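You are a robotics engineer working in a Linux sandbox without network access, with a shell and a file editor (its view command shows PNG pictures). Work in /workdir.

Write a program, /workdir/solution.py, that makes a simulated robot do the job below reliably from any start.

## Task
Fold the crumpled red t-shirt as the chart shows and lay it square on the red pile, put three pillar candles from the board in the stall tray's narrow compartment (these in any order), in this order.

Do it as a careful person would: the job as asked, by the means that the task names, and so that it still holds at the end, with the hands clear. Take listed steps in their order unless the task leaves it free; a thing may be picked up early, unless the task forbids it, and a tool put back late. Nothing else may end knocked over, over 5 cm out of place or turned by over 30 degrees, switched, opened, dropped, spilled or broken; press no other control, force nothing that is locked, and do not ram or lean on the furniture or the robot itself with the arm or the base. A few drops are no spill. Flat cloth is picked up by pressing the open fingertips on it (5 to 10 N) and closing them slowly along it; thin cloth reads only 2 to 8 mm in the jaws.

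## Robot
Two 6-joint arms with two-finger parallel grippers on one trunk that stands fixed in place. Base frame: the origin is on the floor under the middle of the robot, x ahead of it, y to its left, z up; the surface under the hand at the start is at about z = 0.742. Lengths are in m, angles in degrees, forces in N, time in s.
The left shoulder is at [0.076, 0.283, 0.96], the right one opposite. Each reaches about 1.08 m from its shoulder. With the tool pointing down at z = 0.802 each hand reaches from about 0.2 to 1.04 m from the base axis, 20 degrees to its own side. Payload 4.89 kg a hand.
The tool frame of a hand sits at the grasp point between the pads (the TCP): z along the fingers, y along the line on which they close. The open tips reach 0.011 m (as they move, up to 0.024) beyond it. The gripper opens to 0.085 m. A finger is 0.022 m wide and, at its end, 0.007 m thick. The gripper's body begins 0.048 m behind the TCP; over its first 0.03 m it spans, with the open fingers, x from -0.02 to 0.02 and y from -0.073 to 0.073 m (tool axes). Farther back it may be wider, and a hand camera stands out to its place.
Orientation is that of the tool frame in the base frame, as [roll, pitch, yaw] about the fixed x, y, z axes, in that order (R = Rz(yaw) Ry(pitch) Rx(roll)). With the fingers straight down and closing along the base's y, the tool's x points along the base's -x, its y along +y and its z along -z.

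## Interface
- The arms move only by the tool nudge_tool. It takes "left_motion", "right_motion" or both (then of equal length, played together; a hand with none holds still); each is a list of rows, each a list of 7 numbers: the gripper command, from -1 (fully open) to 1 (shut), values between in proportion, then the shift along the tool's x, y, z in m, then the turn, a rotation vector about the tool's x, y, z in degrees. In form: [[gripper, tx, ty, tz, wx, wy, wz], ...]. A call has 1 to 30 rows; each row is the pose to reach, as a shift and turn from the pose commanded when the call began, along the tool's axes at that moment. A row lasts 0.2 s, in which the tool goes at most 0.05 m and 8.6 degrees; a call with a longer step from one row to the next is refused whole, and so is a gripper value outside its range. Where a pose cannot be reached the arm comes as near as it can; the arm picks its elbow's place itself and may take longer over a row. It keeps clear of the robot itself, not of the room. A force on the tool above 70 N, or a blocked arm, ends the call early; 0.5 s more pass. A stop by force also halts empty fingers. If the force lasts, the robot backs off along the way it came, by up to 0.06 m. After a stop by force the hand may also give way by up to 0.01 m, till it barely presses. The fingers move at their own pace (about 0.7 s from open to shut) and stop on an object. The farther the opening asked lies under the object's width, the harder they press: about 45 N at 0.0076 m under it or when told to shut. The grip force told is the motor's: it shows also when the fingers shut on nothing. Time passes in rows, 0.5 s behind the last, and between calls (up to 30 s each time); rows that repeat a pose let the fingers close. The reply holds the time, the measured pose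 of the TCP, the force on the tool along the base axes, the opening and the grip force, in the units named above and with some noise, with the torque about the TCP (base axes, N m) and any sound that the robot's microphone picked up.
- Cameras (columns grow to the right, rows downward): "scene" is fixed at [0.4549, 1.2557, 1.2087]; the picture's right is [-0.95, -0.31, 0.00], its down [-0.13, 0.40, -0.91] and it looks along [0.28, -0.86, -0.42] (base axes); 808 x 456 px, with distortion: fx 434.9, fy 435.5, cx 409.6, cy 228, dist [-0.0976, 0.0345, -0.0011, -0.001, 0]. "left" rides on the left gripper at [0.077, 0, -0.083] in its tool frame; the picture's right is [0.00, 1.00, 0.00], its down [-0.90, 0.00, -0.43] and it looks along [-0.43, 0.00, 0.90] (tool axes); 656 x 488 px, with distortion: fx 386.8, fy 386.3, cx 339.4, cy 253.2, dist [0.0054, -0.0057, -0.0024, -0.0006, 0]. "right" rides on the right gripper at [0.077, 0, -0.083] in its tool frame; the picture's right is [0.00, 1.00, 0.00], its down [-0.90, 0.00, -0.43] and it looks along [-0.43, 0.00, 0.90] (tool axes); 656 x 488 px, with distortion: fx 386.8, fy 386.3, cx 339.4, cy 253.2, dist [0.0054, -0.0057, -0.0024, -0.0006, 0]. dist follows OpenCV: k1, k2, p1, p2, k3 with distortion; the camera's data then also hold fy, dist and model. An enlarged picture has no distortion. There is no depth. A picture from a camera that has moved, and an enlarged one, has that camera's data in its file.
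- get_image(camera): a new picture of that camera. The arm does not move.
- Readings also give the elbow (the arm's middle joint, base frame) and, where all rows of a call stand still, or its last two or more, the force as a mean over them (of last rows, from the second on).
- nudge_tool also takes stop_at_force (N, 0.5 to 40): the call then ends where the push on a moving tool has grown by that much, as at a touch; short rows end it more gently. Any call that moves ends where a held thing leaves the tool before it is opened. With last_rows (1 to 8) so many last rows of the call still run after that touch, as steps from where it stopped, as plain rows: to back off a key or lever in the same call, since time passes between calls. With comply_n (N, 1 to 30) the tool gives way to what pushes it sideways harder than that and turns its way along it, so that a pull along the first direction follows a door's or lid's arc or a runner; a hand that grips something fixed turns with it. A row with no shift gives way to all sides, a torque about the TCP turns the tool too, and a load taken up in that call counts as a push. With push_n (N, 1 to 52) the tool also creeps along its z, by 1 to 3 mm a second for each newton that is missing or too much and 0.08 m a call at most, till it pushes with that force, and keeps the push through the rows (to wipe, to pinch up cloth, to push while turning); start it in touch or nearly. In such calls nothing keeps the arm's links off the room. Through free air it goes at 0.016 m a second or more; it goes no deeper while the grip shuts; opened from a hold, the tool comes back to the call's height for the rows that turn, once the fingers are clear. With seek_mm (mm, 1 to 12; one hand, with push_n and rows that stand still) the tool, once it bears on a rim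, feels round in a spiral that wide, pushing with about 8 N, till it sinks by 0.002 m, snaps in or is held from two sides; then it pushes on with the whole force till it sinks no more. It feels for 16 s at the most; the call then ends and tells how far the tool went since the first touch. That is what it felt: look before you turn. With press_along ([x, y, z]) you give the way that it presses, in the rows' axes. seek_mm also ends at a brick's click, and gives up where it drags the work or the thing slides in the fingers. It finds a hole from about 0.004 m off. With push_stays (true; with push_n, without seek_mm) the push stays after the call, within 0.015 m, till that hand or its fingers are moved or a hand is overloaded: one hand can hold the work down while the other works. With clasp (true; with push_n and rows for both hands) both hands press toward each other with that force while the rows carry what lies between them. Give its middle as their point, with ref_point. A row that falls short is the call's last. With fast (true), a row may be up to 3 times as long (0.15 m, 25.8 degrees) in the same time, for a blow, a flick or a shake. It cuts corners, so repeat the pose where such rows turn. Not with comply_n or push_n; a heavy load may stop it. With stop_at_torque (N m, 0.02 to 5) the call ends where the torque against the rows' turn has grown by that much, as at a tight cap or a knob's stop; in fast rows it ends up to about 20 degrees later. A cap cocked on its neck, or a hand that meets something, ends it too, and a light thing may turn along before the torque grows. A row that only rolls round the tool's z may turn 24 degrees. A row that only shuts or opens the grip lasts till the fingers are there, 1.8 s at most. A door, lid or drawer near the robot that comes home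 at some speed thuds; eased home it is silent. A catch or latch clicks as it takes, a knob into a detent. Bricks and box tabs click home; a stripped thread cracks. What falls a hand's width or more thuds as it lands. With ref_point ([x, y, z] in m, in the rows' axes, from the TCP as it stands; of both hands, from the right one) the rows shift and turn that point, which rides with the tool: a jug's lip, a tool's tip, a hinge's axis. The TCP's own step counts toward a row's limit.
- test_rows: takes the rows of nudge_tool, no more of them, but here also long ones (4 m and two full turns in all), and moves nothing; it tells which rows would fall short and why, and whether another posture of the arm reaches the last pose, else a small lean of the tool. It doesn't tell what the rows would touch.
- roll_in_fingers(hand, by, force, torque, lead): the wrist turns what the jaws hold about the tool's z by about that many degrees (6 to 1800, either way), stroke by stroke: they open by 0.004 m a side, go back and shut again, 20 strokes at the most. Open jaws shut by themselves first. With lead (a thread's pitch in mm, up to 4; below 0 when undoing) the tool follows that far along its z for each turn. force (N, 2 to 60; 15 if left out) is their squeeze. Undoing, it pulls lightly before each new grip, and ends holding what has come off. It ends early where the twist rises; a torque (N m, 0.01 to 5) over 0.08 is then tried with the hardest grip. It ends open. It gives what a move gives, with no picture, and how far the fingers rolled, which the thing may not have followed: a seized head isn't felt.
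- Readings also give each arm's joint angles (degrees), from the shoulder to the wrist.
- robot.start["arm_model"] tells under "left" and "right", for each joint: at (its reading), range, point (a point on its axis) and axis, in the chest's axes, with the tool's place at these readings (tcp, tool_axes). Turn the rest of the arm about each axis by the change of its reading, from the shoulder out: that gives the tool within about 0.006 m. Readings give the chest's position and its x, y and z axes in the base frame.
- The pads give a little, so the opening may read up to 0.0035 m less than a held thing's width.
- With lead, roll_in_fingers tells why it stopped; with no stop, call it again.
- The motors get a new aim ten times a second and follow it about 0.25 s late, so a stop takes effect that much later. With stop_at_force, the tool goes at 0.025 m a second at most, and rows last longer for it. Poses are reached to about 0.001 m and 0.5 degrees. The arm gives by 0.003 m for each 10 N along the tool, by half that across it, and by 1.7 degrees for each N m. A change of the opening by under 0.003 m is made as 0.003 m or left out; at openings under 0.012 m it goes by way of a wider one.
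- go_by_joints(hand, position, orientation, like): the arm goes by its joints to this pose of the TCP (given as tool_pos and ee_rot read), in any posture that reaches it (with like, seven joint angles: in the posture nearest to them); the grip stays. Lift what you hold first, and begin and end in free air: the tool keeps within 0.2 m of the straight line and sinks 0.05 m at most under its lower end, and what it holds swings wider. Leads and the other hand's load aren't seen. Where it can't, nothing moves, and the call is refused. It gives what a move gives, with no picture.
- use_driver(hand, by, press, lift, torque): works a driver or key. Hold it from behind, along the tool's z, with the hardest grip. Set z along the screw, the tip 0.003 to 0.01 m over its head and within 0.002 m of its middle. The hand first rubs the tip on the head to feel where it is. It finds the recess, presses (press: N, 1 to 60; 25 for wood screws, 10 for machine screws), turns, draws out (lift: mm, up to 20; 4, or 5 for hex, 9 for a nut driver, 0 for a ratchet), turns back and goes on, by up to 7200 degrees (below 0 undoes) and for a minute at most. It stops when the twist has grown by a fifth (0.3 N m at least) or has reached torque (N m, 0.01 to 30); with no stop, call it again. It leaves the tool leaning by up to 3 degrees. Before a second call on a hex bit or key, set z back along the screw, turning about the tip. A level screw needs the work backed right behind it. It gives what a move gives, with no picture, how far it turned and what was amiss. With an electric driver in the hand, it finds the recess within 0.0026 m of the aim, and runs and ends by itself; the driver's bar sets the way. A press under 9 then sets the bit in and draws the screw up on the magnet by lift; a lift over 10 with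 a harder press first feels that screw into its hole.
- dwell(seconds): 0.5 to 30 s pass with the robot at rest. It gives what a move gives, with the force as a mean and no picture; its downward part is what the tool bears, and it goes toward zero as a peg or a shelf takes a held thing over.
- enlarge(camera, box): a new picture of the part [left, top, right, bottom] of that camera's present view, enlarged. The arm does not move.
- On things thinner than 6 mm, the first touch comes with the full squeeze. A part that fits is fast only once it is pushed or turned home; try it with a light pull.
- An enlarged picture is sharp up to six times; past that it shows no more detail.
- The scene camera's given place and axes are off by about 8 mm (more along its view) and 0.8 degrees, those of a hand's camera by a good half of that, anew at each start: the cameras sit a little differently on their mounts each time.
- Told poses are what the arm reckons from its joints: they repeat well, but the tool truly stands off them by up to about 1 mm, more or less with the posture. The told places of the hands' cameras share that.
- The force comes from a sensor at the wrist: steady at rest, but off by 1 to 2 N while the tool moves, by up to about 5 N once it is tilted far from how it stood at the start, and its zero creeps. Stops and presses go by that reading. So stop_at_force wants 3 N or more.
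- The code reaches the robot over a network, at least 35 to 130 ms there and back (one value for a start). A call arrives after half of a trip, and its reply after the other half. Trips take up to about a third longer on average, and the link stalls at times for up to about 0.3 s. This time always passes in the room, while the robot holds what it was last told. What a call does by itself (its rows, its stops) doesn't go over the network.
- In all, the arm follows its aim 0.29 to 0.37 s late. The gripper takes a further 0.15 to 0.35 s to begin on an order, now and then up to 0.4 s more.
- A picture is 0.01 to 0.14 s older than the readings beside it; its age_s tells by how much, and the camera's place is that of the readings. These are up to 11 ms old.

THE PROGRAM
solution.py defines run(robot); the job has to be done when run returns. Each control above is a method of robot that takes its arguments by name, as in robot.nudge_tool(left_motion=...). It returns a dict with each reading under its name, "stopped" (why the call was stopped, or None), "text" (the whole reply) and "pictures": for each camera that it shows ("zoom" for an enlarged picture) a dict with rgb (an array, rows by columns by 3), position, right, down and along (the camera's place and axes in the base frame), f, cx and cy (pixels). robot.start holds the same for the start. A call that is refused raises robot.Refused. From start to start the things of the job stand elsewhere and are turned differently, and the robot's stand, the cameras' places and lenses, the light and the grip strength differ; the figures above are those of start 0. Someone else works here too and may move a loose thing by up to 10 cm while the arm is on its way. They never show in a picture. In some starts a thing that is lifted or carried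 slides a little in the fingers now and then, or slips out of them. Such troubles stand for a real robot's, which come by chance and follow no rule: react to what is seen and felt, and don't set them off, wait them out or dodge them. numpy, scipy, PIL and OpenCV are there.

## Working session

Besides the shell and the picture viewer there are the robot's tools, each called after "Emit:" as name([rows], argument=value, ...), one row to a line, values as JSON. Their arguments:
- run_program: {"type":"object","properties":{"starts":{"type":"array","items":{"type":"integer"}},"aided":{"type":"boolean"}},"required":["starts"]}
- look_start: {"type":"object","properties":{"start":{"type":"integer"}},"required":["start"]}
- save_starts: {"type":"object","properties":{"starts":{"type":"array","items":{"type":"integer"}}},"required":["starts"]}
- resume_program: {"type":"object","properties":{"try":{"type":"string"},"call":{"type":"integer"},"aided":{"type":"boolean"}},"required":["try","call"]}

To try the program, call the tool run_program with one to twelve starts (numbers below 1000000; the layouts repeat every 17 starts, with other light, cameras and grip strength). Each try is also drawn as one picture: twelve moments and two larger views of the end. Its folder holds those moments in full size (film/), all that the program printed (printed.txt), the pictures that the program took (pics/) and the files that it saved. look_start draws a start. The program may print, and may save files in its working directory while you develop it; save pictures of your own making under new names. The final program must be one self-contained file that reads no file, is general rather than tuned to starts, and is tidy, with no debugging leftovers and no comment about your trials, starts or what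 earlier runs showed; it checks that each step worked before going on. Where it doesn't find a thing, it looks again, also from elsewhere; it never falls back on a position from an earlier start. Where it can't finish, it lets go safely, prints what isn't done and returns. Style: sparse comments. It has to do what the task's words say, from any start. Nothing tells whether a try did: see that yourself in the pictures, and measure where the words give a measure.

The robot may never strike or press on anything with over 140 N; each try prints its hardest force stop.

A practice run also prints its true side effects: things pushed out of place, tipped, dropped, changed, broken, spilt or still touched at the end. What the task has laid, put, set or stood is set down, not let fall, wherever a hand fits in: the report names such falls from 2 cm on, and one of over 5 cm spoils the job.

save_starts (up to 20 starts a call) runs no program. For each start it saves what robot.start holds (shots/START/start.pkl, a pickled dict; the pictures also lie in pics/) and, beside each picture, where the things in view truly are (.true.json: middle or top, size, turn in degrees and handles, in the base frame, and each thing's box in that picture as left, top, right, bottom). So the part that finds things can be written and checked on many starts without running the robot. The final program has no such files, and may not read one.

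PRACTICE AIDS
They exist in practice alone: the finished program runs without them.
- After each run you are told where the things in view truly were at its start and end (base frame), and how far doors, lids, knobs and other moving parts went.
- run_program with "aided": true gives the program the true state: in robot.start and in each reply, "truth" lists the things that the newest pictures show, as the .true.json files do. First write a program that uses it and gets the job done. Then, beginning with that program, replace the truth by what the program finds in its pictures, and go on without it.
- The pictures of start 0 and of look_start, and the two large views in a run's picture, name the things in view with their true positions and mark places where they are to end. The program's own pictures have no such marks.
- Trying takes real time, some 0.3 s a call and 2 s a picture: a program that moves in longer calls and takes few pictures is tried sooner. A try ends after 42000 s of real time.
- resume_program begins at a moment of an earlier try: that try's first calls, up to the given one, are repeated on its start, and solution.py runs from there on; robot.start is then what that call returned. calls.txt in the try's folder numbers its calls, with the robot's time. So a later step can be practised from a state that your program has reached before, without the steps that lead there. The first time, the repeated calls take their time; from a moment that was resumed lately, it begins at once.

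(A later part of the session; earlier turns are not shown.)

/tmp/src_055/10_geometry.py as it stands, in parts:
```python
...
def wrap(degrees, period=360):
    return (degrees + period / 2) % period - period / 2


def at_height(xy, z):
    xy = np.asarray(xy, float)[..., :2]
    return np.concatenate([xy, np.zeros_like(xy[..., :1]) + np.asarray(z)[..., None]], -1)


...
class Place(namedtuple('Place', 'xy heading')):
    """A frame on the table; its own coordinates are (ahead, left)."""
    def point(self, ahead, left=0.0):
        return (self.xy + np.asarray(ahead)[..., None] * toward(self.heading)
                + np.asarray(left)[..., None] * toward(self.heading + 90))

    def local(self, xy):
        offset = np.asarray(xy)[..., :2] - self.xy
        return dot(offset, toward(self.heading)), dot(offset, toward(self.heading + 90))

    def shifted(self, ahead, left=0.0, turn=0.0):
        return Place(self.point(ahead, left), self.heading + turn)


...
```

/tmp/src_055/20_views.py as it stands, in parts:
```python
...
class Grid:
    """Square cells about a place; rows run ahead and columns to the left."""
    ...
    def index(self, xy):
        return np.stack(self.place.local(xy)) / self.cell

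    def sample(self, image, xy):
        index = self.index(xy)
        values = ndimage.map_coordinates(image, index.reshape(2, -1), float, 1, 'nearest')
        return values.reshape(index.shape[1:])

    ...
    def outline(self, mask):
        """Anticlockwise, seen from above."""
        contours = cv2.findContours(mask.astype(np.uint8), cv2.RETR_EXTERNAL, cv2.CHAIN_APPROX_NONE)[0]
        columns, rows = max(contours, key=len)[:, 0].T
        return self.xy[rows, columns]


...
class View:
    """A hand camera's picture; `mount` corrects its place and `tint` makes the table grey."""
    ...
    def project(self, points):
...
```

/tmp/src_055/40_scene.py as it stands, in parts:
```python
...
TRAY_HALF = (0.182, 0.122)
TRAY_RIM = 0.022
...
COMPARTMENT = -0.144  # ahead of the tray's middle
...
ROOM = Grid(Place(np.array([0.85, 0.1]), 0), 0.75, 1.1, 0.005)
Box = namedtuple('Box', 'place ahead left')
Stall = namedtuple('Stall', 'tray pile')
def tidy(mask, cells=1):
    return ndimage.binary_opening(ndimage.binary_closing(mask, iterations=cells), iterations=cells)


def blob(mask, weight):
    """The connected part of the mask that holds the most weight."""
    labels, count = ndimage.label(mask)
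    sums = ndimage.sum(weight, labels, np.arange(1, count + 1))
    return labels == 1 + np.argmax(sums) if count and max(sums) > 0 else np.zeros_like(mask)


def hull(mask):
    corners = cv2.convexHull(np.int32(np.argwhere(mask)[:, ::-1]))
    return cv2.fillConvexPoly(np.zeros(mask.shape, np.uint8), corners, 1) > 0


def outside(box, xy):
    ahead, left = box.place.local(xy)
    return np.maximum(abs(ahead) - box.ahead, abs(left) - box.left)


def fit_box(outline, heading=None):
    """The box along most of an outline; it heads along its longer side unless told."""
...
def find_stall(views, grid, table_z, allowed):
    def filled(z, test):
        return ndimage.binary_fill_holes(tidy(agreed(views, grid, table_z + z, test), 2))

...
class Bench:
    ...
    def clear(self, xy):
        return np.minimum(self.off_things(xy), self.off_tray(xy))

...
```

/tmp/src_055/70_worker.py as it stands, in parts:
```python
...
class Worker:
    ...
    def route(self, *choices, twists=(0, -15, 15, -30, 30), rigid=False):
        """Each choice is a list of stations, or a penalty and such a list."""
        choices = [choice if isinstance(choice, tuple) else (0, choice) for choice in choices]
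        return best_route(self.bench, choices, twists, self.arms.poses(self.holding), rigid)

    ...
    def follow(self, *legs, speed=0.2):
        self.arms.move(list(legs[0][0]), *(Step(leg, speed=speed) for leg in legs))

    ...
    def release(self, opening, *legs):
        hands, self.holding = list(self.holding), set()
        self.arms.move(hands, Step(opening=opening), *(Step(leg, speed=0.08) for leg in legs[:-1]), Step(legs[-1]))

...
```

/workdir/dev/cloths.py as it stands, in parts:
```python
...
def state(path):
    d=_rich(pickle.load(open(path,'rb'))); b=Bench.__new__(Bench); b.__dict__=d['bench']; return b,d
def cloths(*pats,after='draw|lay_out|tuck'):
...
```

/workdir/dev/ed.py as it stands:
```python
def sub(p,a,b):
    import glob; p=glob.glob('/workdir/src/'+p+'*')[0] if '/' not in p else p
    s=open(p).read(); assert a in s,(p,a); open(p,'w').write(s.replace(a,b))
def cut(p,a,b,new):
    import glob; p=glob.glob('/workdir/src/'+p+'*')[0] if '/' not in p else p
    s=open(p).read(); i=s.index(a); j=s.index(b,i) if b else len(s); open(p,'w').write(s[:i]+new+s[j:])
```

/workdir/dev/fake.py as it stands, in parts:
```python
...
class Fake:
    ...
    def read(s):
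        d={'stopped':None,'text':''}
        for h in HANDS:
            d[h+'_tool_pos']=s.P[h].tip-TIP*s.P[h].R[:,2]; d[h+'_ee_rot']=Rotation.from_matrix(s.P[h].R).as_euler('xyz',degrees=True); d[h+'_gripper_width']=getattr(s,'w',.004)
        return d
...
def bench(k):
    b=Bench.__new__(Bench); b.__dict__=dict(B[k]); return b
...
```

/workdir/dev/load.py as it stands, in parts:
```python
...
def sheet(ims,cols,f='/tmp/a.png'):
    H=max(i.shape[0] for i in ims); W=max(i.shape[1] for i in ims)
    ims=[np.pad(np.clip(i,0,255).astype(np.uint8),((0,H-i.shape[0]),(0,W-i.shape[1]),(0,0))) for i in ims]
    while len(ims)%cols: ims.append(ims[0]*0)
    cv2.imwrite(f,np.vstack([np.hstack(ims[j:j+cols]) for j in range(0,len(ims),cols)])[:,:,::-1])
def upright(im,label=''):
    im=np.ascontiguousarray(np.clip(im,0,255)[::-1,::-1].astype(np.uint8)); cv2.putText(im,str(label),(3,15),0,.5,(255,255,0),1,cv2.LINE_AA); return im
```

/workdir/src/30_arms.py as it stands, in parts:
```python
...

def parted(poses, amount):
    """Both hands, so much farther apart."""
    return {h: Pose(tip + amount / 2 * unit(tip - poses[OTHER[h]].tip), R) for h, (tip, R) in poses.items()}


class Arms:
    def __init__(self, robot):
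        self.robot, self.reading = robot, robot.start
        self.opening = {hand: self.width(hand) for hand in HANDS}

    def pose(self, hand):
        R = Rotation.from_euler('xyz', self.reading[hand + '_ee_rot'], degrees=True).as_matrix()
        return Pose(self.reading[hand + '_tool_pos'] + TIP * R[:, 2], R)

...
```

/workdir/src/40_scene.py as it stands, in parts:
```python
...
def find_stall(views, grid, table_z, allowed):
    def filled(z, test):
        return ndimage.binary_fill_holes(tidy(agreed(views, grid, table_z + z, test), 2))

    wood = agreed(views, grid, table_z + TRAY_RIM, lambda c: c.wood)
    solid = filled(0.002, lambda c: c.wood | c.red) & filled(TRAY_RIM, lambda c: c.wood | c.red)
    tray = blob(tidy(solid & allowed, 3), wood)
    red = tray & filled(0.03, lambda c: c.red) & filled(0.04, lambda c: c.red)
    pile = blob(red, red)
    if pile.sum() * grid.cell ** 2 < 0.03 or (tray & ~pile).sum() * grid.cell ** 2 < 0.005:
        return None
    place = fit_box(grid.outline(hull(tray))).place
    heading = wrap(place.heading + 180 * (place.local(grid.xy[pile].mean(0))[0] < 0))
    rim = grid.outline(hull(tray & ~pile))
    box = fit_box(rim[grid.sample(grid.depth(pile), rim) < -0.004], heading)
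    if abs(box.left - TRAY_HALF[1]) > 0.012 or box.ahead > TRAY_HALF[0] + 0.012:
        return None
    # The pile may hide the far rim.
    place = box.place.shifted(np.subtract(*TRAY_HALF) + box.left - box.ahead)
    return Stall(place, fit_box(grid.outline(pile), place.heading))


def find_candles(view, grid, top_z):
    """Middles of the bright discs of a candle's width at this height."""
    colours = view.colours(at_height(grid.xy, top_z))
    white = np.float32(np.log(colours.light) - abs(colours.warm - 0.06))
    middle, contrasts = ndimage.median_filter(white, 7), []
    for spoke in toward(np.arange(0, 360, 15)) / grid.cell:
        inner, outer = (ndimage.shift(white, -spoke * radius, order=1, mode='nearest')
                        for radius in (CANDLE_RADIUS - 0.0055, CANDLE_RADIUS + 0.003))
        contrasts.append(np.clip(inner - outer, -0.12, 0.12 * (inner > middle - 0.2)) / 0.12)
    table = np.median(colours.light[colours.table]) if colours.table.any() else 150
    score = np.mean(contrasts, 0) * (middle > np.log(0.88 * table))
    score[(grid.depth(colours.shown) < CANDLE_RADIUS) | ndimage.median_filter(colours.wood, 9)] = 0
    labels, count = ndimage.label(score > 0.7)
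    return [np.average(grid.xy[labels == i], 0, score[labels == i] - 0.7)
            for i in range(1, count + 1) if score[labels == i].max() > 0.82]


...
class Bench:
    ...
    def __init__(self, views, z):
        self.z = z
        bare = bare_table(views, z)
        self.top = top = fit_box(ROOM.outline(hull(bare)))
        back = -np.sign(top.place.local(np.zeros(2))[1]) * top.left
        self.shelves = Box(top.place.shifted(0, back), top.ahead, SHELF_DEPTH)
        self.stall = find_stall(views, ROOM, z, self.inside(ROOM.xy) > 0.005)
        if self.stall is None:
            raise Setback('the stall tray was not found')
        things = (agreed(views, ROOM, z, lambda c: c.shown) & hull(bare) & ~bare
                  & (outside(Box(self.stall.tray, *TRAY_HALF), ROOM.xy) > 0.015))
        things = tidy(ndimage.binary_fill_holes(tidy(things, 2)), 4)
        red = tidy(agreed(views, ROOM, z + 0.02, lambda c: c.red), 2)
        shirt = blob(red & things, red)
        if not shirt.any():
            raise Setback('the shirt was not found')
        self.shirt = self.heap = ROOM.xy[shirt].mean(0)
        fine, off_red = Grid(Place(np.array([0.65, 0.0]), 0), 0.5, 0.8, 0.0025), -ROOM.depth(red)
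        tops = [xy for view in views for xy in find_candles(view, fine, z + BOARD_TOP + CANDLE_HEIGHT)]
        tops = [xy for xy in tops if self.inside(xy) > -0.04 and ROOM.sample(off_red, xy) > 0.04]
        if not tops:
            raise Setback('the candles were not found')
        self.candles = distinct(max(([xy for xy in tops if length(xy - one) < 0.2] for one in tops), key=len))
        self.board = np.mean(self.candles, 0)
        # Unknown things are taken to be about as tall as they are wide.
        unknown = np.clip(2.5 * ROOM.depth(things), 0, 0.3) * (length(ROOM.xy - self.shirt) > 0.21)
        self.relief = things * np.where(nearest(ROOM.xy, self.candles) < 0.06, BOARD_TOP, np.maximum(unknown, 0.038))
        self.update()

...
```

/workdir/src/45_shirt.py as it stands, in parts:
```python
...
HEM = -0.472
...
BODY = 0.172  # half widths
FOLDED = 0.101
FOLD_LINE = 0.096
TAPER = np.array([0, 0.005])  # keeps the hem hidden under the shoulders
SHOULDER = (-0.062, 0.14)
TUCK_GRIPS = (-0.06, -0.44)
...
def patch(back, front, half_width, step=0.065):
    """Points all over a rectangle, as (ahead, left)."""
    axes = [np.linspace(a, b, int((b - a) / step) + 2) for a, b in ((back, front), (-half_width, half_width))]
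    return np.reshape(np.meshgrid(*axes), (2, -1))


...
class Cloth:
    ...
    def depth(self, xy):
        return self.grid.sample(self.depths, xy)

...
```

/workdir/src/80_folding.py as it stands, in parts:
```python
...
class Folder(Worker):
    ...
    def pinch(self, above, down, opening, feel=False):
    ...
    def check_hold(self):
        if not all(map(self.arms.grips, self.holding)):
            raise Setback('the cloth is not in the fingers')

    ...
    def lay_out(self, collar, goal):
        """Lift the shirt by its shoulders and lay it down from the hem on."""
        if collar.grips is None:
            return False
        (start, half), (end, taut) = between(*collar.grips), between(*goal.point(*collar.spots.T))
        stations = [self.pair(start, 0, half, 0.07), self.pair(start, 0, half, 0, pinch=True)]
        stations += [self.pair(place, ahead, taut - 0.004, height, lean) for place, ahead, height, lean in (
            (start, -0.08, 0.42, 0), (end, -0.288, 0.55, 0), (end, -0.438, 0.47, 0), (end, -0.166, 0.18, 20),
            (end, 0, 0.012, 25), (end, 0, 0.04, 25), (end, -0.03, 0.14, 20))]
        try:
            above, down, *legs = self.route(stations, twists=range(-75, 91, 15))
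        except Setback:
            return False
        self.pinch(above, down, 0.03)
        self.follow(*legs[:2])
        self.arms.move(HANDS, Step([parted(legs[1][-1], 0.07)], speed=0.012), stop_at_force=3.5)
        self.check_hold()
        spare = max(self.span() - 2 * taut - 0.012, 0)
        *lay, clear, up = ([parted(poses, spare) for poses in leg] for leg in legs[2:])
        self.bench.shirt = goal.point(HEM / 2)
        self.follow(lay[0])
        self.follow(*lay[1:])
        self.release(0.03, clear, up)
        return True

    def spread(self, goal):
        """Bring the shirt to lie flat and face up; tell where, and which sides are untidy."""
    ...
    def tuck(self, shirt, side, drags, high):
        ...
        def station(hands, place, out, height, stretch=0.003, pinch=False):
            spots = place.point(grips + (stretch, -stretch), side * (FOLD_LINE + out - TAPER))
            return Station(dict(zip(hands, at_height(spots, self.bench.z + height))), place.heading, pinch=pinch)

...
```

```bash
cd /workdir && cat /tmp/exp.py; echo ------; cat /tmp/t1.py; echo ------; cat /tmp/t3.py; echo -----; cat dev/trays.py; echo ----; cat dev/trails.py; echo; echo -----; cat dev/plans.py; ls runs | tail -12; cat dev/ed.py; nproc
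```

```text
def measure(self,tag,pile=None):
    pile=pile or self.bench.stall.pile.place; z=self.bench.z
    shot(tag,at_height(pile.xy,z+.05),.16)
    T={t['name']:t for t in SPY.r.get_image(camera='scene')['truth']}; t=T['red t-shirt']
    print('M',tag,[(round(1000*a),round(1000*b)) for k in ('corners','own_corners') for a,b in zip(*pile.local(np.array(t[k])))],'z',[round(1000*(c[2]-z-PILE_TOP)) for c in t['own_corners']],'high %d'%(1000*(t['top_z']-z-PILE_TOP)),'mid %d'%(1000*(t['centre'][2]-z-PILE_TOP)))
def carry(self, start, goal, surface, G=.057, LAY=LAYING, op=.046, sp=.12, film=False):
    over = goal.shifted(LAY[0][0])
    stations = [self.pair(start, 0, G, 0.07), self.pair(start, 0, G, 0.004, pinch=True)]
    stations += [self.pair(Place(xy, heading), 0, G, 0.35) for xy, heading in zip(np.linspace(start.xy, over.xy, 3, False), np.linspace(start.heading, over.heading, 3, False))]
    stations += [self.pair(goal, ahead, G, surface + height, lean) for ahead, height, lean in LAY]
    above, down, lift, *lay, clear, up = self.route(stations, twists=(0, -15, 15))
    self.pinch(above, down, op); z=self.bench.z
    self.follow(lift, speed=0.15)
    self.follow(*lay[:3], speed=0.15)
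    if film:
        for i,l in enumerate(lay[3:]):
            measure(self,'lay%d'%i); self.follow(l,speed=sp)
    else: self.follow(*lay[3:], speed=sp)
    self.release(0.02, clear, up)
def pats(self,pile,spots,op=.04,low=.014):
    st=[self.pair(pile,a,half,PILE_TOP+h) for a,half in spots for h in (.07,low,.07)]
    legs=self.route(st,twists=[0])
    self.travel(self.alone(legs[0][-1]),op)
    for i in range(len(spots)):
        self.follow(*legs[3*i:3*i+2],speed=.08); self.follow(legs[3*i+2],speed=.1); measure(self,'pat%d'%i)
def side_pat(self, pile, inner=.098):
    st=[self.pair(pile,.055,half,PILE_TOP+h) for half,h in ((.15,.06),(.15,0),(.12,0),(inner,.003),(.13,.003),(.13,.1))]
    above,down,*push,up=self.route(st,twists=[0])
    self.travel(self.alone(above[-1]),.05); self.follow(down); self.follow(*push[:2],speed=.04)
    self.follow(push[2],up,speed=.1)
def begin(robot,path):
    j=Job(robot); d=restore(j,'/workdir/runs/'+path+'.pkl'); return j,list(d['args'].values())
def main(robot):
    j,a=begin(robot,'059_start137/state93')
    carry(j,*a,sp=.05); measure(j,'laid')
    side_pat(j,a[1].shifted(.015),.088); measure(j,'side')
    pats(j,a[1],[(.07,.08),(.075,.055)],low=.009)
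    Cloth([j.see_stall()],j.bench,True)
------
exec(open('/workdir/dev/fake.py').read())
class C:
    def __init__(s,xy,h): s.outline=np.array([xy]); s.h=h; s.middle=xy
    def corners(s): return toward(np.array([s.h])),np.array([.5])
for k in map(int,sys.argv[1:] or B):
    b=bench(k)
    for h in HANDS:
        D=plan_draw(b,h);c,T=plan_trail(b,h); d=distance_from(h,b.shirt)
        print(k,h,'heap %.2f'%d,'cost %.1f'%c,T.xy.round(2),round(T.heading),'draw',D.xy.round(2),round(D.heading),end=' ')
        f=Folder(Fake()); f.bench=b; f.look=lambda h:None; t0=time.time()
        try:
            xy=b.shirt-.06*toward(outward(h,b.shirt)) if d<1.08 else D.point(-.3)
            f.trail(*f.corner(C(xy,k*47.),{h:0}),T); o=OTHER[h]; print('%.1fs'%(time.time()-t0))
            f.overlook(T.xy,.42,[(-.03,0)],o)
            a,dn=f.route([Station({o:at_height(T.xy,b.z+z)},T.heading,pinch=True) for z in(.06,.012)]); f.pinch(a,dn,.04,True)
            f.draw(h,D)
        except Setback as e:
            import traceback; print('   FAIL',e,[(x.name,x.lineno) for x in traceback.extract_tb(e.__traceback__)])
        b.shirt=B[k]['shirt']
------
exec(open('/workdir/dev/fake.py').read())
import traceback
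PL=pickle.load(open('/tmp/plans2.pkl','rb'))
for k in map(int,sys.argv[1:] or B):
    b=bench(k); f=Job(Fake()); f.bench=b; f.look=lambda h:None; f.robot.w=.006; t0=time.time()
    L,L2,s,H=PL[k]; print(k,'%.1f %.1f %.1f'%(L.cost,L2.cost,H.cost),s.xy.round(2),round(s.heading),H.tray and (H.tray.xy.round(2),round(H.tray.heading)),H.rest and (H.rest.xy.round(2),round(H.rest.heading)))
    f.see_stall=lambda beside=None: f.overlook(b.stall.tray.xy,.56,[(0,0)]); f.see_packet=lambda e,*a: e
    try:
        assert f.lay_out(Collar(L.flat,L.flat.point(-.06,[.14,-.14]),mirrored(np.array([SHOULDER]))),L.flat)
        f.overlook(b.shirt,.6,[(-.14,0),(.12,0)]); q=f.tuck(L.flat,L.side,L.drags,True); f.overlook(b.shirt,.6,[(-.14,0),(.12,0)]); f.tuck(q,L2.side,L2.drags,False)
        f.stack(s,s.shifted(-.16)); p=b.stall.pile.place; f.drag(p.shifted(.01,.01,3),p); f.return_tray()
    except (Setback,AssertionError) as e: print('   FAIL',e,[(x.name,x.lineno) for x in traceback.extract_tb(e.__traceback__)])
-----
exec(open('/workdir/dev/cloths.py').read())
ims=[]
for run in runs(*sys.argv[1:]):
    st=sorted(glob.glob(run+'/state*.pkl'))
    if not st: continue
    b,d=state(st[0]); print(run[-12:],'z %.4f'%b.z,{h:m.round(4) for h,m in d['mounts'].items()})
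    for f in sorted(glob.glob(run+'/p[0-9]*.pkl')):
        p=pickle.load(open(f,'rb'))
        if 'see_stall' not in p['tag'] or not p.get('truth'): continue
        T={t['name']:t for t in p['truth']}; t=T.get('stall tray'); c=T.get("stall tray's narrow compartment")
        if not c: continue
        tr=Place(np.array(c['top'][:2]),c['yaw']+90).shifted(-COMPARTMENT)
        v=View(p,d['mounts'][p['cam']],d['tints'][p['cam']]); g=Grid(tr,.33,.29,.002)
        s=find_stall([v],g,b.z,outside(Box(tr,*TRAY_HALF),g.xy)<.02)
        if s: print(f[-7:-4],p['cam'],'err',(1000*np.array(tr.shifted(COMPARTMENT).local(s.tray.point(COMPARTMENT)))).round(1),'%.1f'%(s.tray.heading-tr.heading),'eye',np.array(tr.local(v.eye)).round(2),c.get('size'),t and t['foot_top_z'])
        if len(ims)<8 and int(f[-7:-4])>(52 if '141' in run else 99):
            g=Grid(tr,.22,.16,.001); im=cv2.remap(v.rgb,v.project(at_height(g.xy,b.z+TRAY_RIM)).astype(np.float32),None,1)
            for q in g.index(s.tray.point(*patch(-TRAY_HALF[0],*TRAY_HALF))).T: cv2.circle(im,(int(q[1]),int(q[0])),2,(0,255,0),-1)
            ims.append(upright(im,f[-7:-4]))
if ims: sheet(ims[:5],5)
----
exec(open('/workdir/dev/cloths.py').read())
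ims=[]
for run in runs(*sys.argv[1:]):
    L=open(run+'/log.txt').read().split('\n')
    for i,l in enumerate(L):
        m=re.match(r'STEP unfurl call (\d+)',l)
        if not m: continue
        b,d=state(f'{run}/state{m[1]}.pkl')
        rest=L[i+1:]; end=next((k for k,x in enumerate(rest) if x.startswith(('STEP','NOTE'))),None); rest=rest[:end]
        far=[int(x.split()[1]) for x in rest if x.startswith('pic') and 'far_end' in x]
        if not far: continue
        def view(n):
            p=pickle.load(open(f'{run}/p{n:03d}.pkl','rb')); return View(p,d['mounts'][p['cam']],d['tints'][p['cam']]),p
        pre=[int(x.split()[1]) for x in L[:i] if x.startswith('pic')]; pre=[n for n in pre[-2:] if n>=10 and n>=pre[-1]-1]
        V=[view(n)[0] for n in pre]; c=Cloth(V,b); c.views=V
        h,yaw=re.search(r'route (\w): yaw (\S+)',rest[0]).groups(); h={'l':LEFT,'r':RIGHT}[h]
        xy=np.array(eval(re.search(r'p=(\[.*?\])',[x for x in rest if 'trail/pinch]' in x][-1])[1]))[:2]
        inw,bl=c.corners(); near=length(c.outline-xy)<.04; k=np.where(near,bl,9).argmin()
        v,p=view(far[-1]); R=Rotation.from_euler('xyz',p['reading'][h+'_ee_rot'],degrees=True).as_matrix()
        R=Rotation.align_vectors([-UP],[R[:,2]])[0].as_matrix()@R; y1=bearing(R[:,1])-90
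        T=plan_trail(b,h)[1]; rel=wrap(bearing(inw[k])+y1-float(yaw)-T.heading)
        fe=[x for x in rest if 'far_end/pinch]' in x]; q=np.array(eval(re.search(r'p=(\[.*?\])',fe[-1])[1]))[:2]
        name=f"{run[-3:]}:{far[-1]} {h[0]} rel {rel:.0f}"
        a=upright(ortho(c,Place(c.middle,0),.28,.28,.0028,[(xy[None],(0,255,0),3)]),name); c.views=[view(n)[0] for n in far[::-1]]
        ims.append(np.vstack([a,upright(ortho(c,T.shifted(.05),.2,.2,.002,[(q[None],(0,255,0),3)]))]))
sheet(ims,9)

-----
exec(open('/workdir/dev/fake.py').read())
ims=[]
for k in map(int,sys.argv[1:] or B):
    b=bench(k); g=Grid(Place(np.array([.72,.1]),0),.45,.75,.005 if len(sys.argv)>5 or len(sys.argv)==1 else .0033)
    for h in HANDS:
        H=ROOM.sample(b.heights,g.xy)-b.z; im=np.dstack([np.where(b.inside(g.xy)>0,200,60)-np.clip(H*1800,0,150)]*3).clip(0,255).astype(np.uint8)
        for hh,col in ((LEFT,(0,0,255)),(RIGHT,(255,0,255))): im[abs(distance_from(hh,g.xy)-.93)<.002]=col
        c,T=plan_trail(b,h); D=plan_draw(b,h); dc=0
        if not isinstance(D,Place): dc,D=D
        def dots(P,col,r=1):
            for q in g.index(np.reshape(P,(-1,2))).T: cv2.circle(im,(int(q[1]),int(q[0])),r,col,-1)
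        dots(D.point(*(DRAWN*(1,-SIDE[h])).T),(255,0,0)); dots(D.point(-.11,-SIDE[h]*SLEEVE_GRIP),(255,120,0),4)
        dots(T.point(np.linspace(-.18,.28,24)),(0,150,0),2); dots(T.point(.28),(0,150,0),5); dots(T.point(.04,-.1),(0,255,0),4); dots(b.heap,(255,255,0),4)
        ims.append(upright(im,f'{k} {h} trail {c:.1f} draw {dc:.1f}'))
sheet(ims,6 if len(ims)>8 else 4)
055_start123
055_start126
055_start128
056_start128
057_start128
058_start128
059_start136
059_start137
059_start141
059_start144
060_start137
061_start137
def sub(p,a,b):
    import glob; p=glob.glob('/workdir/src/'+p+'*')[0] if '/' not in p else p
    s=open(p).read(); assert a in s,(p,a); open(p,'w').write(s.replace(a,b))
def cut(p,a,b,new):
    import glob; p=glob.glob('/workdir/src/'+p+'*')[0] if '/' not in p else p
    s=open(p).read(); i=s.index(a); j=s.index(b,i) if b else len(s); open(p,'w').write(s[:i]+new+s[j:])
2
```

```bash
cd /workdir && cp -r src src_bak_061 && cat > /tmp/e1.py <<'EOF'
exec(open('/workdir/dev/ed.py').read())
cut('30','def parted','class Arms','')
cut('80','''            above, down, *legs = self.route(stations, twists=range(-75''','''        return True

    def spread''','''            above, down, lift, over, lower, *lay, clear, up = self.route(stations, twists=range(-75, 91, 15))
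        except Setback:
            return False
        self.pinch(above, down, 0.03)
        self.follow(lift, over)
        self.check_hold()
        self.bench.shirt = goal.point(HEM / 2)
        self.follow(lower)
        self.follow(*lay)
        self.release(0.03, clear, up)
''')
sub('45','''FOLDED = 0.101
FOLD_LINE = 0.096
TAPER = np.array([0, 0.005])  # keeps the hem hidden under the shoulders
''','''FOLDED = 0.098
FOLD_LINE = 0.092
''')
sub('80','FOLD_LINE + out - TAPER','FOLD_LINE + out')
cut('40','''    rim = grid.outline(hull(tray & ~pile))''','''def find_candles''','''    covered = tray & (filled(0.002, lambda c: c.red) | filled(TRAY_RIM, lambda c: c.red))
    rim = grid.outline(hull(tidy(tray & ~covered) | tidy(tray & ~pile, 4)))
    rim = rim[(grid.sample(grid.depth(covered), rim) < -0.004) & (grid.sample(grid.depth(hull(tray)), rim) < 0.01)]
    box = fit_box(rim, heading)
    if abs(box.left - TRAY_HALF[1]) > 0.012 or box.ahead > TRAY_HALF[0] + 0.012:
        return None
    # The pile may hide the far rim.
    place = box.place.shifted(np.subtract(*TRAY_HALF) + box.left - box.ahead)
    return Stall(place, fit_box(grid.outline(pile), place.heading))


''')
EOF
python3 dev/trays.py 059 > /tmp/before.txt; python3 /tmp/e1.py; cat dev/cloths.py | head -30; python3 dev/trays.py 059 > /tmp/after.txt; paste <(cut -c1-50 /tmp/before.txt) <(cut -c1-110 /tmp/after.txt)
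```

```text
exec(open('/workdir/dev/load.py').read())
def _rich(x):
    if isinstance(x, tuple) and len(x) == 3 and isinstance(x[0], str) and x[0] == '@':
        try: return globals()[x[1]](*map(_rich, x[2]))
        except Exception: return None
    if isinstance(x, dict): return {k: _rich(v) for k, v in x.items()}
    return x
def state(path):
    d=_rich(pickle.load(open(path,'rb'))); b=Bench.__new__(Bench); b.__dict__=d['bench']; return b,d
def cloths(*pats,after='draw|lay_out|tuck'):
    for run in runs(*pats):
        step=None; ps=[]; tucked=[]
        for l in open(run+'/log.txt'):
            m=re.match(r'STEP (\w+) call (\d+)',l)
            if m:
                step=m[1]; f=f'{run}/state{m[2]}.pkl'
                if not os.path.exists(f): step=None; continue
                b,d=state(f)
                if not hasattr(b,'top'): b.top=Box(Place(np.array([.8,0]),0),2,2)
                if step=='tuck': tucked=([] if d['args'].get(3) else tucked)+[d['args'][1]]
                elif step in('lay_out','draw'): tucked=[]
            m=re.match(r'pic (\d+)',l)
            if m: ps.append(int(m[1]))
            if l.startswith('  collar') and step and re.fullmatch(after,step):
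                P=[pickle.load(open(f'{run}/p{n:03d}.pkl','rb')) for n in ps[-2:]]
                a=d['args']; near=after_tuck(a[0],a[1],a[2]) if step=='tuck' else a[1]
                b.shirt=near.point(-.2)
                V=[View(p,d['mounts'][p['cam']],d['tints'][p['cam']]) for p in P]
                c=Cloth(V,b); c.views=V; c.truth=truth(P[-1:]).get('red t-shirt')
                yield f"{run.split('/')[-1].replace('_start',':')}:{ps[-1]+1}",step,c,near,list(tucked)
059_start136 z 0.7432 {'left': array([-0.0035,  0.	059_start136 z 0.7432 {'left': array([-0.0035,  0.0015,  0.0087, -0.2951, -0.1924, -0.4114]), 'right': array([
059_start137 z 0.7433 {'left': array([ 0.0024,  0.	059_start137 z 0.7433 {'left': array([ 0.0024,  0.0003,  0.0036,  0.08  , -0.2031,  0.5928]), 'right': array([
028 left err [-0.3  0.9] -0.2 eye [-0.  0.] [0.232	028 left err [-0.3  0.9] -0.2 eye [-0.  0.] [0.232, 0.064] None
029 left err [1.3 1.2] -0.4 eye [0. 0.] [0.232, 0.	029 left err [1.3 1.2] -0.4 eye [0. 0.] [0.232, 0.064] None
030 left err [-1.5  0.8] 0.4 eye [ 0. -0.] [0.232,	030 left err [-1.5  0.8] 0.4 eye [ 0. -0.] [0.232, 0.064] None
031 left err [ 1.  -1.8] 0.1 eye [0. 0.] [0.232, 0	031 left err [-1.8  0. ] 0.4 eye [0. 0.] [0.232, 0.064] None
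034 left err [ 0.2 -1.5] 0.3 eye [0. 0.] [0.232, 0	034 left err [-1.9 -0. ] 0.5 eye [0. 0.] [0.232, 0.064] None
037 left err [ 0.6 -0.2] -0.1 eye [0. 0.] [0.232, 	037 left err [-1.2  1.1] 0.1 eye [0. 0.] [0.232, 0.064] None
040 left err [ 0.8 -0.5] 0.1 eye [0. 0.] [0.232, 0	040 left err [-1.   0.8] 0.4 eye [0. 0.] [0.232, 0.064] None
041 left err [ 2.3 -1.3] -0.6 eye [0. 0.] [0.232, 	041 left err [-0.5  1.1] -0.3 eye [0. 0.] [0.232, 0.064] None
042 left err [ 1.9 -2.4] -0.4 eye [ 0. -0.] [0.232	042 left err [-0.6 -0.4] -0.2 eye [ 0. -0.] [0.232, 0.064] None
046 left err [ 2.6 -1.7] -0.7 eye [ 0.01 -0.  ] [0	046 left err [ 0.2 -0.3] -0.3 eye [ 0.01 -0.  ] [0.232, 0.064] None
050 left err [ 2.8 -1.9] -0.6 eye [0. 0.] [0.232, 	050 left err [ 0.4 -0.5] -0.2 eye [0. 0.] [0.232, 0.064] None
054 left err [ 5.1 -0.5] -0.8 eye [ 0. -0.] [0.232	054 left err [2.3 1.6] -0.5 eye [ 0. -0.] [0.232, 0.064] None
059_start141 z 0.7408 {'left': array([-0.0024,  0.	059_start141 z 0.7408 {'left': array([-0.0024,  0.0076, -0.0005,  0.6128,  0.0034, -0.3371]), 'right': array([
036 left err [0. 2.] 0.0 eye [-0.17 -0.21] [0.232,	036 left err [-0.   1.9] 0.0 eye [-0.17 -0.21] [0.232, 0.064] None
037 left err [-0.5  1.1] 0.1 eye [-0.17 -0.21] [0.	037 left err [-0.9  1. ] 0.0 eye [-0.17 -0.21] [0.232, 0.064] None
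038 left err [-0.4  0.8] 0.3 eye [-0.11 -0.09] [0.	038 left err [-0.3  0.7] 0.3 eye [-0.11 -0.09] [0.232, 0.064] None
039 left err [4.  3.2] 1.0 eye [-0.11 -0.09] [0.23	039 left err [2.2 2.4] 0.7 eye [-0.11 -0.09] [0.232, 0.064] None
042 left err [4.2 4.8] 0.5 eye [-0.12 -0.1 ] [0.23	042 left err [2.6 4. ] 0.2 eye [-0.12 -0.1 ] [0.232, 0.064] None
045 left err [4.6 3.1] 0.8 eye [-0.12 -0.1 ] [0.23	045 left err [3.5 2.8] 0.5 eye [-0.12 -0.1 ] [0.232, 0.064] None
048 left err [2.9 3.8] 0.7 eye [-0.12 -0.1 ] [0.23	048 left err [1.7 3.7] 0.4 eye [-0.12 -0.1 ] [0.232, 0.064] None
049 left err [7.2 6.6] 0.3 eye [-0.17 -0.21] [0.23	049 left err [1.3 2.6] -0.3 eye [-0.17 -0.21] [0.232, 0.064] None
050 left err [7.5 7.5] 0.2 eye [-0.16 -0.2 ] [0.23	050 left err [2.3 4. ] -0.4 eye [-0.16 -0.2 ] [0.232, 0.064] None
054 left err [7.3 6.9] 0.2 eye [-0.17 -0.21] [0.23	054 left err [1.2 2.8] -0.4 eye [-0.17 -0.21] [0.232, 0.064] None
058 left err [7.5 7.6] 0.1 eye [-0.16 -0.21] [0.23	058 left err [2.2 3.9] -0.4 eye [-0.16 -0.21] [0.232, 0.064] None
062 left err [7.3 6.6] 0.3 eye [-0.16 -0.2 ] [0.23	062 left err [1.7 2.5] -0.2 eye [-0.16 -0.2 ] [0.232, 0.064] None
071 left err [7.5 6.9] 0.4 eye [-0.16 -0.2 ] [0.23	071 left err [2.2 3.9] -0.3 eye [-0.16 -0.2 ] [0.232, 0.064] None
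059_start144 z 0.7493 {'left': array([ 0.0001,  0.	059_start144 z 0.7493 {'left': array([ 0.0001,  0.0007,  0.0044,  0.3548, -0.0829, -0.4296]), 'right': array([
```

```bash
cd /workdir && cat > /tmp/v.py <<'EOF'
exec(open('/workdir/dev/cloths.py').read())
ims=[]
_fb=fit_box; R=[]
def fit_box(o,h=None):
    R.append(o); return _fb(o,h)
for run,ns in (('059_start141',(42,45,50,62)),('059_start137',(31,54))):
    run='/workdir/runs/'+run
    b,d=state(sorted(glob.glob(run+'/state*.pkl'))[0])
    for n in ns:
        p=pickle.load(open(f'{run}/p{n:03d}.pkl','rb'))
        T={t['name']:t for t in p['truth']}; c=T.get("stall tray's narrow compartment")
        tr=Place(np.array(c['top'][:2]),c['yaw']+90).shifted(-COMPARTMENT)
        v=View(p,d['mounts'][p['cam']],d['tints'][p['cam']]); g=Grid(tr,.33,.29,.002); R.clear()
        s=find_stall([v],g,b.z,outside(Box(tr,*TRAY_HALF),g.xy)<.05)
        g=Grid(tr,.22,.16,.0012); im=cv2.remap(v.rgb,v.project(at_height(g.xy,b.z+TRAY_RIM)).astype(np.float32),None,1)
        for q in g.index(tr.point(*patch(-TRAY_HALF[0],*TRAY_HALF))).T: cv2.circle(im,(int(q[1]),int(q[0])),2,(0,255,0),-1)
        for q in g.index(R[1]).T: im[int(q[0]+.5),int(q[1]+.5)]=(0,0,255)
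        print(n,(1000*np.array(tr.shifted(COMPARTMENT).local(s.tray.point(COMPARTMENT)))).round(1),_fb(R[1],tr.heading)[1:])
        ims.append(upright(im,str(n)))
sheet(ims,6)
EOF
python3 /tmp/v.py
```

```text
42 [2.6 4. ] (np.float64(0.18290347112084898), np.float64(0.12440846229216262))
45 [3.5 2.8] (np.float64(0.1827962880612254), np.float64(0.12522594261130301))
50 [4.9 6.2] (np.float64(0.18253354513826894), np.float64(0.12671932479109335))
62 [4.6 4.9] (np.float64(0.1825022453255911), np.float64(0.12645014865533918))
31 [-1.8  0. ] (np.float64(0.18183846023089084), np.float64(0.12194376956158048))
54 [2.3 1.6] (np.float64(0.17979926125478504), np.float64(0.12087970949568073))
```

View /tmp/a.png

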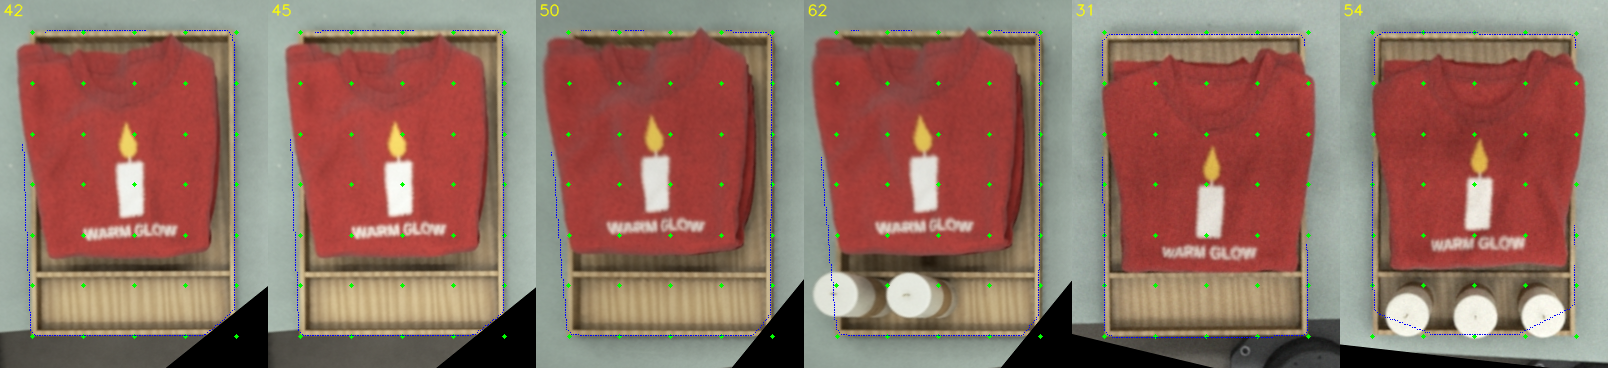

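```bash
cd /workdir && cat > /tmp/e1.py <<'EOF'
exec(open('/workdir/dev/ed.py').read())
cut('40','''    covered = tray & (filled''','''    box = fit_box(rim, heading)''','''    covered = filled(0.002, lambda c: c.red) | filled(TRAY_RIM, lambda c: c.red)
    whole = blob(solid & allowed & (grid.depth(hull(tray)) > -0.02), tray)
    rim = grid.outline(whole)
    rim = rim[(grid.sample(grid.depth(covered), rim) < -0.004)
              & (grid.sample(grid.depth(hull(tidy(whole & ~covered))), rim) < 0.002 + grid.cell)]
    if len(rim) * grid.cell < 0.2:
        return None
''')
EOF
python3 /tmp/e1.py; python3 /tmp/v.py;  python3 dev/trays.py 059 055 | cut -c1-60; cat dev/fake.py | head -20; ls dev
```

```text
42 [-0.8  0.9] (np.float64(0.1827443128817202), np.float64(0.12101163788898031))
45 [-0.7  0.9] (np.float64(0.1827661451973912), np.float64(0.1210648746132904))
50 [-1.1  1.4] (np.float64(0.18238918233073825), np.float64(0.12077742832457002))
62 [-1.  1.] (np.float64(0.18246626355343287), np.float64(0.12090872021259297))
31 [-1.7  0.8] (np.float64(0.18133240981012883), np.float64(0.1209795414819007))
54 [0.2 0.1] (np.float64(0.17993178036888627), np.float64(0.12005128231568915))
055_start120 z 0.7310 {'left': array([ 0.0039,  0.0034, -0.0
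055_start123 z 0.7378 {'left': array([ 0.0041, -0.0006,  0.0
055_start126 z 0.7304 {'left': array([ 0.0011, -0.0023,  0.0
055_start128 z 0.7445 {'left': array([ 0.0008, -0.0042, -0.0
059_start136 z 0.7432 {'left': array([-0.0035,  0.0015,  0.0
059_start137 z 0.7433 {'left': array([ 0.0024,  0.0003,  0.0
028 left err [-0.1  0.9] -0.2 eye [-0.  0.] [0.232, 0.064] N
029 left err [0.2 0.3] -0.1 eye [0. 0.] [0.232, 0.064] None
030 left err [-1.5  0.8] 0.4 eye [ 0. -0.] [0.232, 0.064] No
031 left err [-1.7  0.8] 0.3 eye [0. 0.] [0.232, 0.064] None
034 left err [-1.2  0.9] 0.3 eye [0. 0.] [0.232, 0.064] None
037 left err [-1.9  0.8] 0.4 eye [0. 0.] [0.232, 0.064] None
040 left err [-0.7  0.8] 0.4 eye [0. 0.] [0.232, 0.064] None
041 left err [-0.2  0.1] -0.1 eye [0. 0.] [0.232, 0.064] Non
042 left err [-0.  0.] -0.1 eye [ 0. -0.] [0.232, 0.064] Non
046 left err [0.1 0.1] -0.1 eye [ 0.01 -0.  ] [0.232, 0.064]
050 left err [0.1 0. ] -0.1 eye [0. 0.] [0.232, 0.064] None
054 left err [0.2 0.1] -0.1 eye [ 0. -0.] [0.232, 0.064] Non
059_start141 z 0.7408 {'left': array([-0.0024,  0.0076, -0.0
036 left err [-0.9  1. ] 0.0 eye [-0.17 -0.21] [0.232, 0.064
037 left err [-1.  1.] 0.0 eye [-0.17 -0.21] [0.232, 0.064] 
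038 left err [-0.4  0.9] 0.3 eye [-0.11 -0.09] [0.232, 0.064
039 left err [-0.9  0.8] 0.1 eye [-0.11 -0.09] [0.232, 0.064
042 left err [-0.8  0.9] 0.2 eye [-0.12 -0.1 ] [0.232, 0.064
045 left err [-0.7  0.9] 0.1 eye [-0.12 -0.1 ] [0.232, 0.064
048 left err [-0.9  0.8] 0.1 eye [-0.12 -0.1 ] [0.232, 0.064
049 left err [-1.   1.1] -0.3 eye [-0.17 -0.21] [0.232, 0.06
050 left err [-1.1  1.4] -0.4 eye [-0.16 -0.2 ] [0.232, 0.06
054 left err [-1.2  1.1] -0.4 eye [-0.17 -0.21] [0.232, 0.06
058 left err [-0.8  1.7] -0.4 eye [-0.16 -0.21] [0.232, 0.06
062 left err [-1.  1.] -0.5 eye [-0.16 -0.2 ] [0.232, 0.064]
071 left err [-0.9  1.4] -0.2 eye [-0.16 -0.2 ] [0.232, 0.06
059_start144 z 0.7493 {'left': array([ 0.0001,  0.0007,  0.0
exec(open('/workdir/dev/load.py').read())
class Fake:
    class Refused(Exception): pass
    def __init__(s):
        s.P=dict(PARK); s.t=0; s.start=s.read()
    def read(s):
        d={'stopped':None,'text':''}
        for h in HANDS:
            d[h+'_tool_pos']=s.P[h].tip-TIP*s.P[h].R[:,2]; d[h+'_ee_rot']=Rotation.from_matrix(s.P[h].R).as_euler('xyz',degrees=True); d[h+'_gripper_width']=getattr(s,'w',.004)
        return d
    def nudge_tool(s,**kw):
        path=None
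        for h in HANDS:
            if h+'_motion' in kw:
                rows=np.array(kw[h+'_motion']); p,R=s.P[h]; tcp=p-TIP*R[:,2]
                assert length(np.diff(np.vstack([[0,0,0],rows[:,1:4]]),axis=0)).max()<.05
                path=path or [dict(s.P) for _ in rows]
                for st,r in zip(path,rows):
                    R1=R@turned(r[4:]); st[h]=Pose(tcp+R@r[1:4]+TIP*R1[:,2],R1)
        s.P=path[-1]; s.t+=.2*len(path)+.5
__pycache__
base.py
benches.py
build.sh
cloths.py
corners.py
debug.py
draws.py
ed.py
fake.py
fitarm.py
fitarm2.py
fitarm3.py
geo.py
layouts.py
load.py
log.sh
packets.py
pairs.pkl
pairs1.pkl
pick.py
plans.py
sheet.py
sum.sh
top.py
trails.py
trays.py
truth.py
```

View /tmp/a.png

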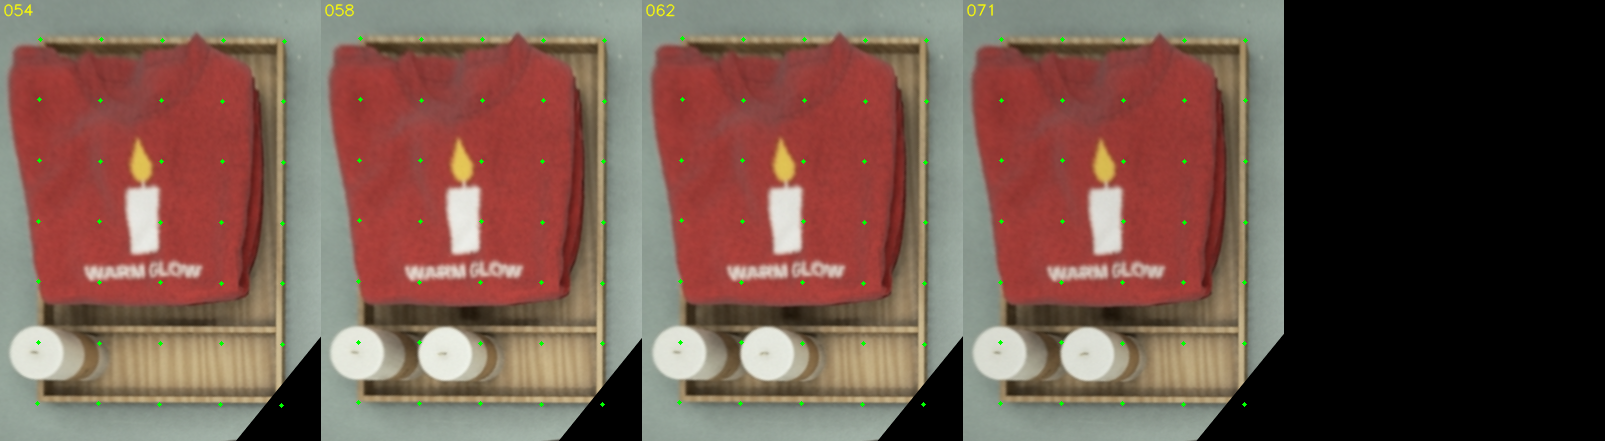

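```bash
cd /workdir && cat dev/benches.py; sed -n 20,60p dev/fake.py; cat dev/load.py; cat dev/layouts.py
```

```text
exec(open('/workdir/dev/load.py').read())
M=pickle.load(open('/tmp/mounts.pkl','rb')); ims=[]; B={}
for run in runs('036','037'):
    P=pics(run); T=truth(P); zt=T['pillar candle'][0]['foot_top_z'][0]-.009
    tint={h:table_tint([p for p in P if p['cam']==h]) for h in HANDS}
    V=[View(p,M[run][p['cam']],tint[p['cam']]) for p in P]
    b=Bench(V,zt); B[int(run.split('start')[-1])]=b.__dict__
pickle.dump(B,open('/tmp/benches.pkl','wb'))
        s.P=path[-1]; s.t+=.2*len(path)+.5
        m=slack(None,path).min()
        if m<-.004: st=path[slack(None,path).argmin()]; print('   SLACK %.3f'%m,[(st[h].tip.round(2),posture(h,st[h]).round(2),arm_shape(h,st[h])[1]) for h in HANDS],sys._getframe(2).f_code.co_name,sys._getframe(3).f_code.co_name)
        return s.read()
_route=best_route
def best_route(*a,**k):
    t0=time.time(); legs=_route(*a,**k)
    if 'V' in os.environ: print('  ',sys._getframe(2).f_code.co_name,'%.1fs'%(time.time()-t0),*[f"{h[0]}: {legs[1][-1][h].tip[:2].round(2)} yaw {bearing(legs[1][-1][h].R[:,1])-90:.0f} leans {[int(np.degrees(np.arccos(min(1,-l[-1][h].R[2,2])))+.5) for l in legs]}" for h in legs[0][0]])
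    return legs
B=pickle.load(open('/tmp/benches.pkl','rb'))
def bench(k):
    b=Bench.__new__(Bench); b.__dict__=dict(B[k]); return b
exec('def _plain'+open('/workdir/dev/debug.py').read().split('def _plain')[1].split('import traceback')[0])
def job(path):
    f=Job(Fake()); d=restore(f,'/workdir/runs/'+path+'.pkl'); f.look=lambda h:None; return f,list(d.get('args',{}).values())
import glob,pickle,sys,os,time,re,json
for _f in sorted(glob.glob('/workdir/src/*.py')): exec(compile(open(_f).read(),_f,'exec'))
np.set_printoptions(precision=4, suppress=True, linewidth=200)
def pics(run): return [pickle.load(open(f,'rb')) for f in sorted(glob.glob(run+'/p[0-9]*.pkl'))]
def runs(*pat): return sorted([r for p in pat for r in glob.glob(f'/workdir/runs/{p}'+('' if '_' in p else '_*'))],key=lambda r:int(r.split('start')[-1]))
def truth(P):
    T={}
    for p in P:
        for t in p.get('truth') or []:
            L=T.setdefault(t['name'],[]); k=t.get('centre',t.get('top'))
            if not any(np.allclose(k,u.get('centre',u.get('top')),atol=.003) for u in L): L.append(t)
    return T
def sheet(ims,cols,f='/tmp/a.png'):
    H=max(i.shape[0] for i in ims); W=max(i.shape[1] for i in ims)
    ims=[np.pad(np.clip(i,0,255).astype(np.uint8),((0,H-i.shape[0]),(0,W-i.shape[1]),(0,0))) for i in ims]
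    while len(ims)%cols: ims.append(ims[0]*0)
    cv2.imwrite(f,np.vstack([np.hstack(ims[j:j+cols]) for j in range(0,len(ims),cols)])[:,:,::-1])
def upright(im,label=''):
    im=np.ascontiguousarray(np.clip(im,0,255)[::-1,::-1].astype(np.uint8)); cv2.putText(im,str(label),(3,15),0,.5,(255,255,0),1,cv2.LINE_AA); return im
exec(open('/workdir/dev/fake.py').read())
ims=[]; PL=pickle.load(open('/tmp/plans2.pkl','rb')) if os.path.exists('/tmp/plans2.pkl') else {}
g=Grid(Place(np.array([0.75, 0.1]), 0), 0.55, 0.8, float(os.environ.get('C',0.0042)))
def draw(im,pts,c): cv2.polylines(im,[np.int32(g.index(pts).T[:,::-1]*16)],True,c,1,cv2.LINE_AA,4)
def rect(p,a0,a1,l): return p.point(np.array([a0,a0,a1,a1]),np.array([-l,l,l,-l]))
for k in map(int,sys.argv[1:] or B):
    b=bench(k)
    t0=time.time(); L=plan_layout(b); s=L.flat
    h=ROOM.sample(b.heights-b.z,g.xy); im=np.dstack([60*(b.inside(g.xy)>0)+np.sqrt(abs(h))*400]*3).clip(0,255).astype(np.uint8)
    for hd,c in((LEFT,(0,150,0)),(RIGHT,(0,100,255))):
        for R in(.927,1.03): im[abs(length(g.xy-ARM_BASE[hd][:2])-R)<.002]=c
        T=plan_trail(b,hd)[1]; draw(im,T.point(np.array([-.16,0,0,0,.28]),np.array([0,0,.02,0,0])),c)
    D=plan_draw(b,RIGHT); draw(im,D.point(np.array([-.32,-.32,-.12,.04,.04,-.12]),np.array([-.22,.22,.22,.13,-.13,-.22])),(255,255,255)); print('shoulder',[distance_from(h,D.point(-.06)).round(3) for h in HANDS])
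    draw(im,rect(s,HEM,-.03,BODY),(255,0,0))
    for sg in(1,-1): draw(im,s.point(*(SLEEVE*(1,sg)).T),(255,0,0))
    s=after_tuck(s,L.side,L.drags); L2=plan_layout(b,s,[-L.side]); s=after_tuck(s,L2.side,L2.drags)
    draw(im,rect(s,HEM,0,FOLDED),(255,255,0))
    H=plan_handover(b,strip_box(s),0); PL[k]=(L,L2,s,H)
    if H.tray is not None: draw(im,rect(H.tray,-TRAY_HALF[0],*TRAY_HALF),(0,255,255))
    if H.rest is not None: draw(im,rect(H.rest,-PACKET,PACKET,FOLDED),(255,0,255))
    print(k,'%.0fs cost %.1f %.1f %.1f'%(time.time()-t0,L.cost,L2.cost,H.cost),L.flat.xy.round(2),round(L.flat.heading),L.side,L.drags.round(2),L2.drags.round(2),H.tray is not None,H.rest is not None)
    ims.append(upright(im,k))
pickle.dump(PL,open('/tmp/plans2.pkl','wb'))
sheet(ims,5)
```

```bash
cd /workdir && cat > /tmp/e1.py <<'EOF'
exec(open('/workdir/dev/ed.py').read())
sub('40','''        things = tidy(ndimage.binary_fill_holes(tidy(things, 2)), 4)
''','''        things = ndimage.binary_fill_holes(tidy(things, 2))
        things &= ROOM.depth(tidy(things, 4)) > -0.015
''')
EOF
python3 /tmp/e1.py; cp /tmp/benches.pkl /tmp/benches_old.pkl; python3 - <<'EOF'
s=open('/workdir/dev/benches.py').read()
s=s.replace("pickle.dump(B","""    c=T.get("stall tray's narrow compartment")[0]; tr=Place(np.array(c['top'][:2]),c['yaw']+90); q=T['folded red t-shirt'][0]
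    print(run[-8:],(1000*np.array(tr.local(b.stall.tray.point(COMPARTMENT)))).round(1),'%.1f'%wrap(b.stall.tray.heading-tr.heading),(1000*(b.stall.pile.place.xy-q.get('centre',q.get('top'))[:2])).round(1),flush=True)
pickle.dump(B""")
open('/workdir/dev/benches.py','w').write(s)
EOF
time python3 dev/benches.py; python3 dev/plans.py 0 8 2 14
```

```text
Traceback (most recent call last):
  File "/workdir/dev/benches.py", line 8, in <module>
    c=T.get("stall tray's narrow compartment")[0]; tr=Place(np.array(c['top'][:2]),c['yaw']+90); q=T['folded red t-shirt'][0]
                                                                                                   ~^^^^^^^^^^^^^^^^^^^^^^
KeyError: 'folded red t-shirt'

real	0m5.290s
user	0m4.637s
sys	0m0.961s
```

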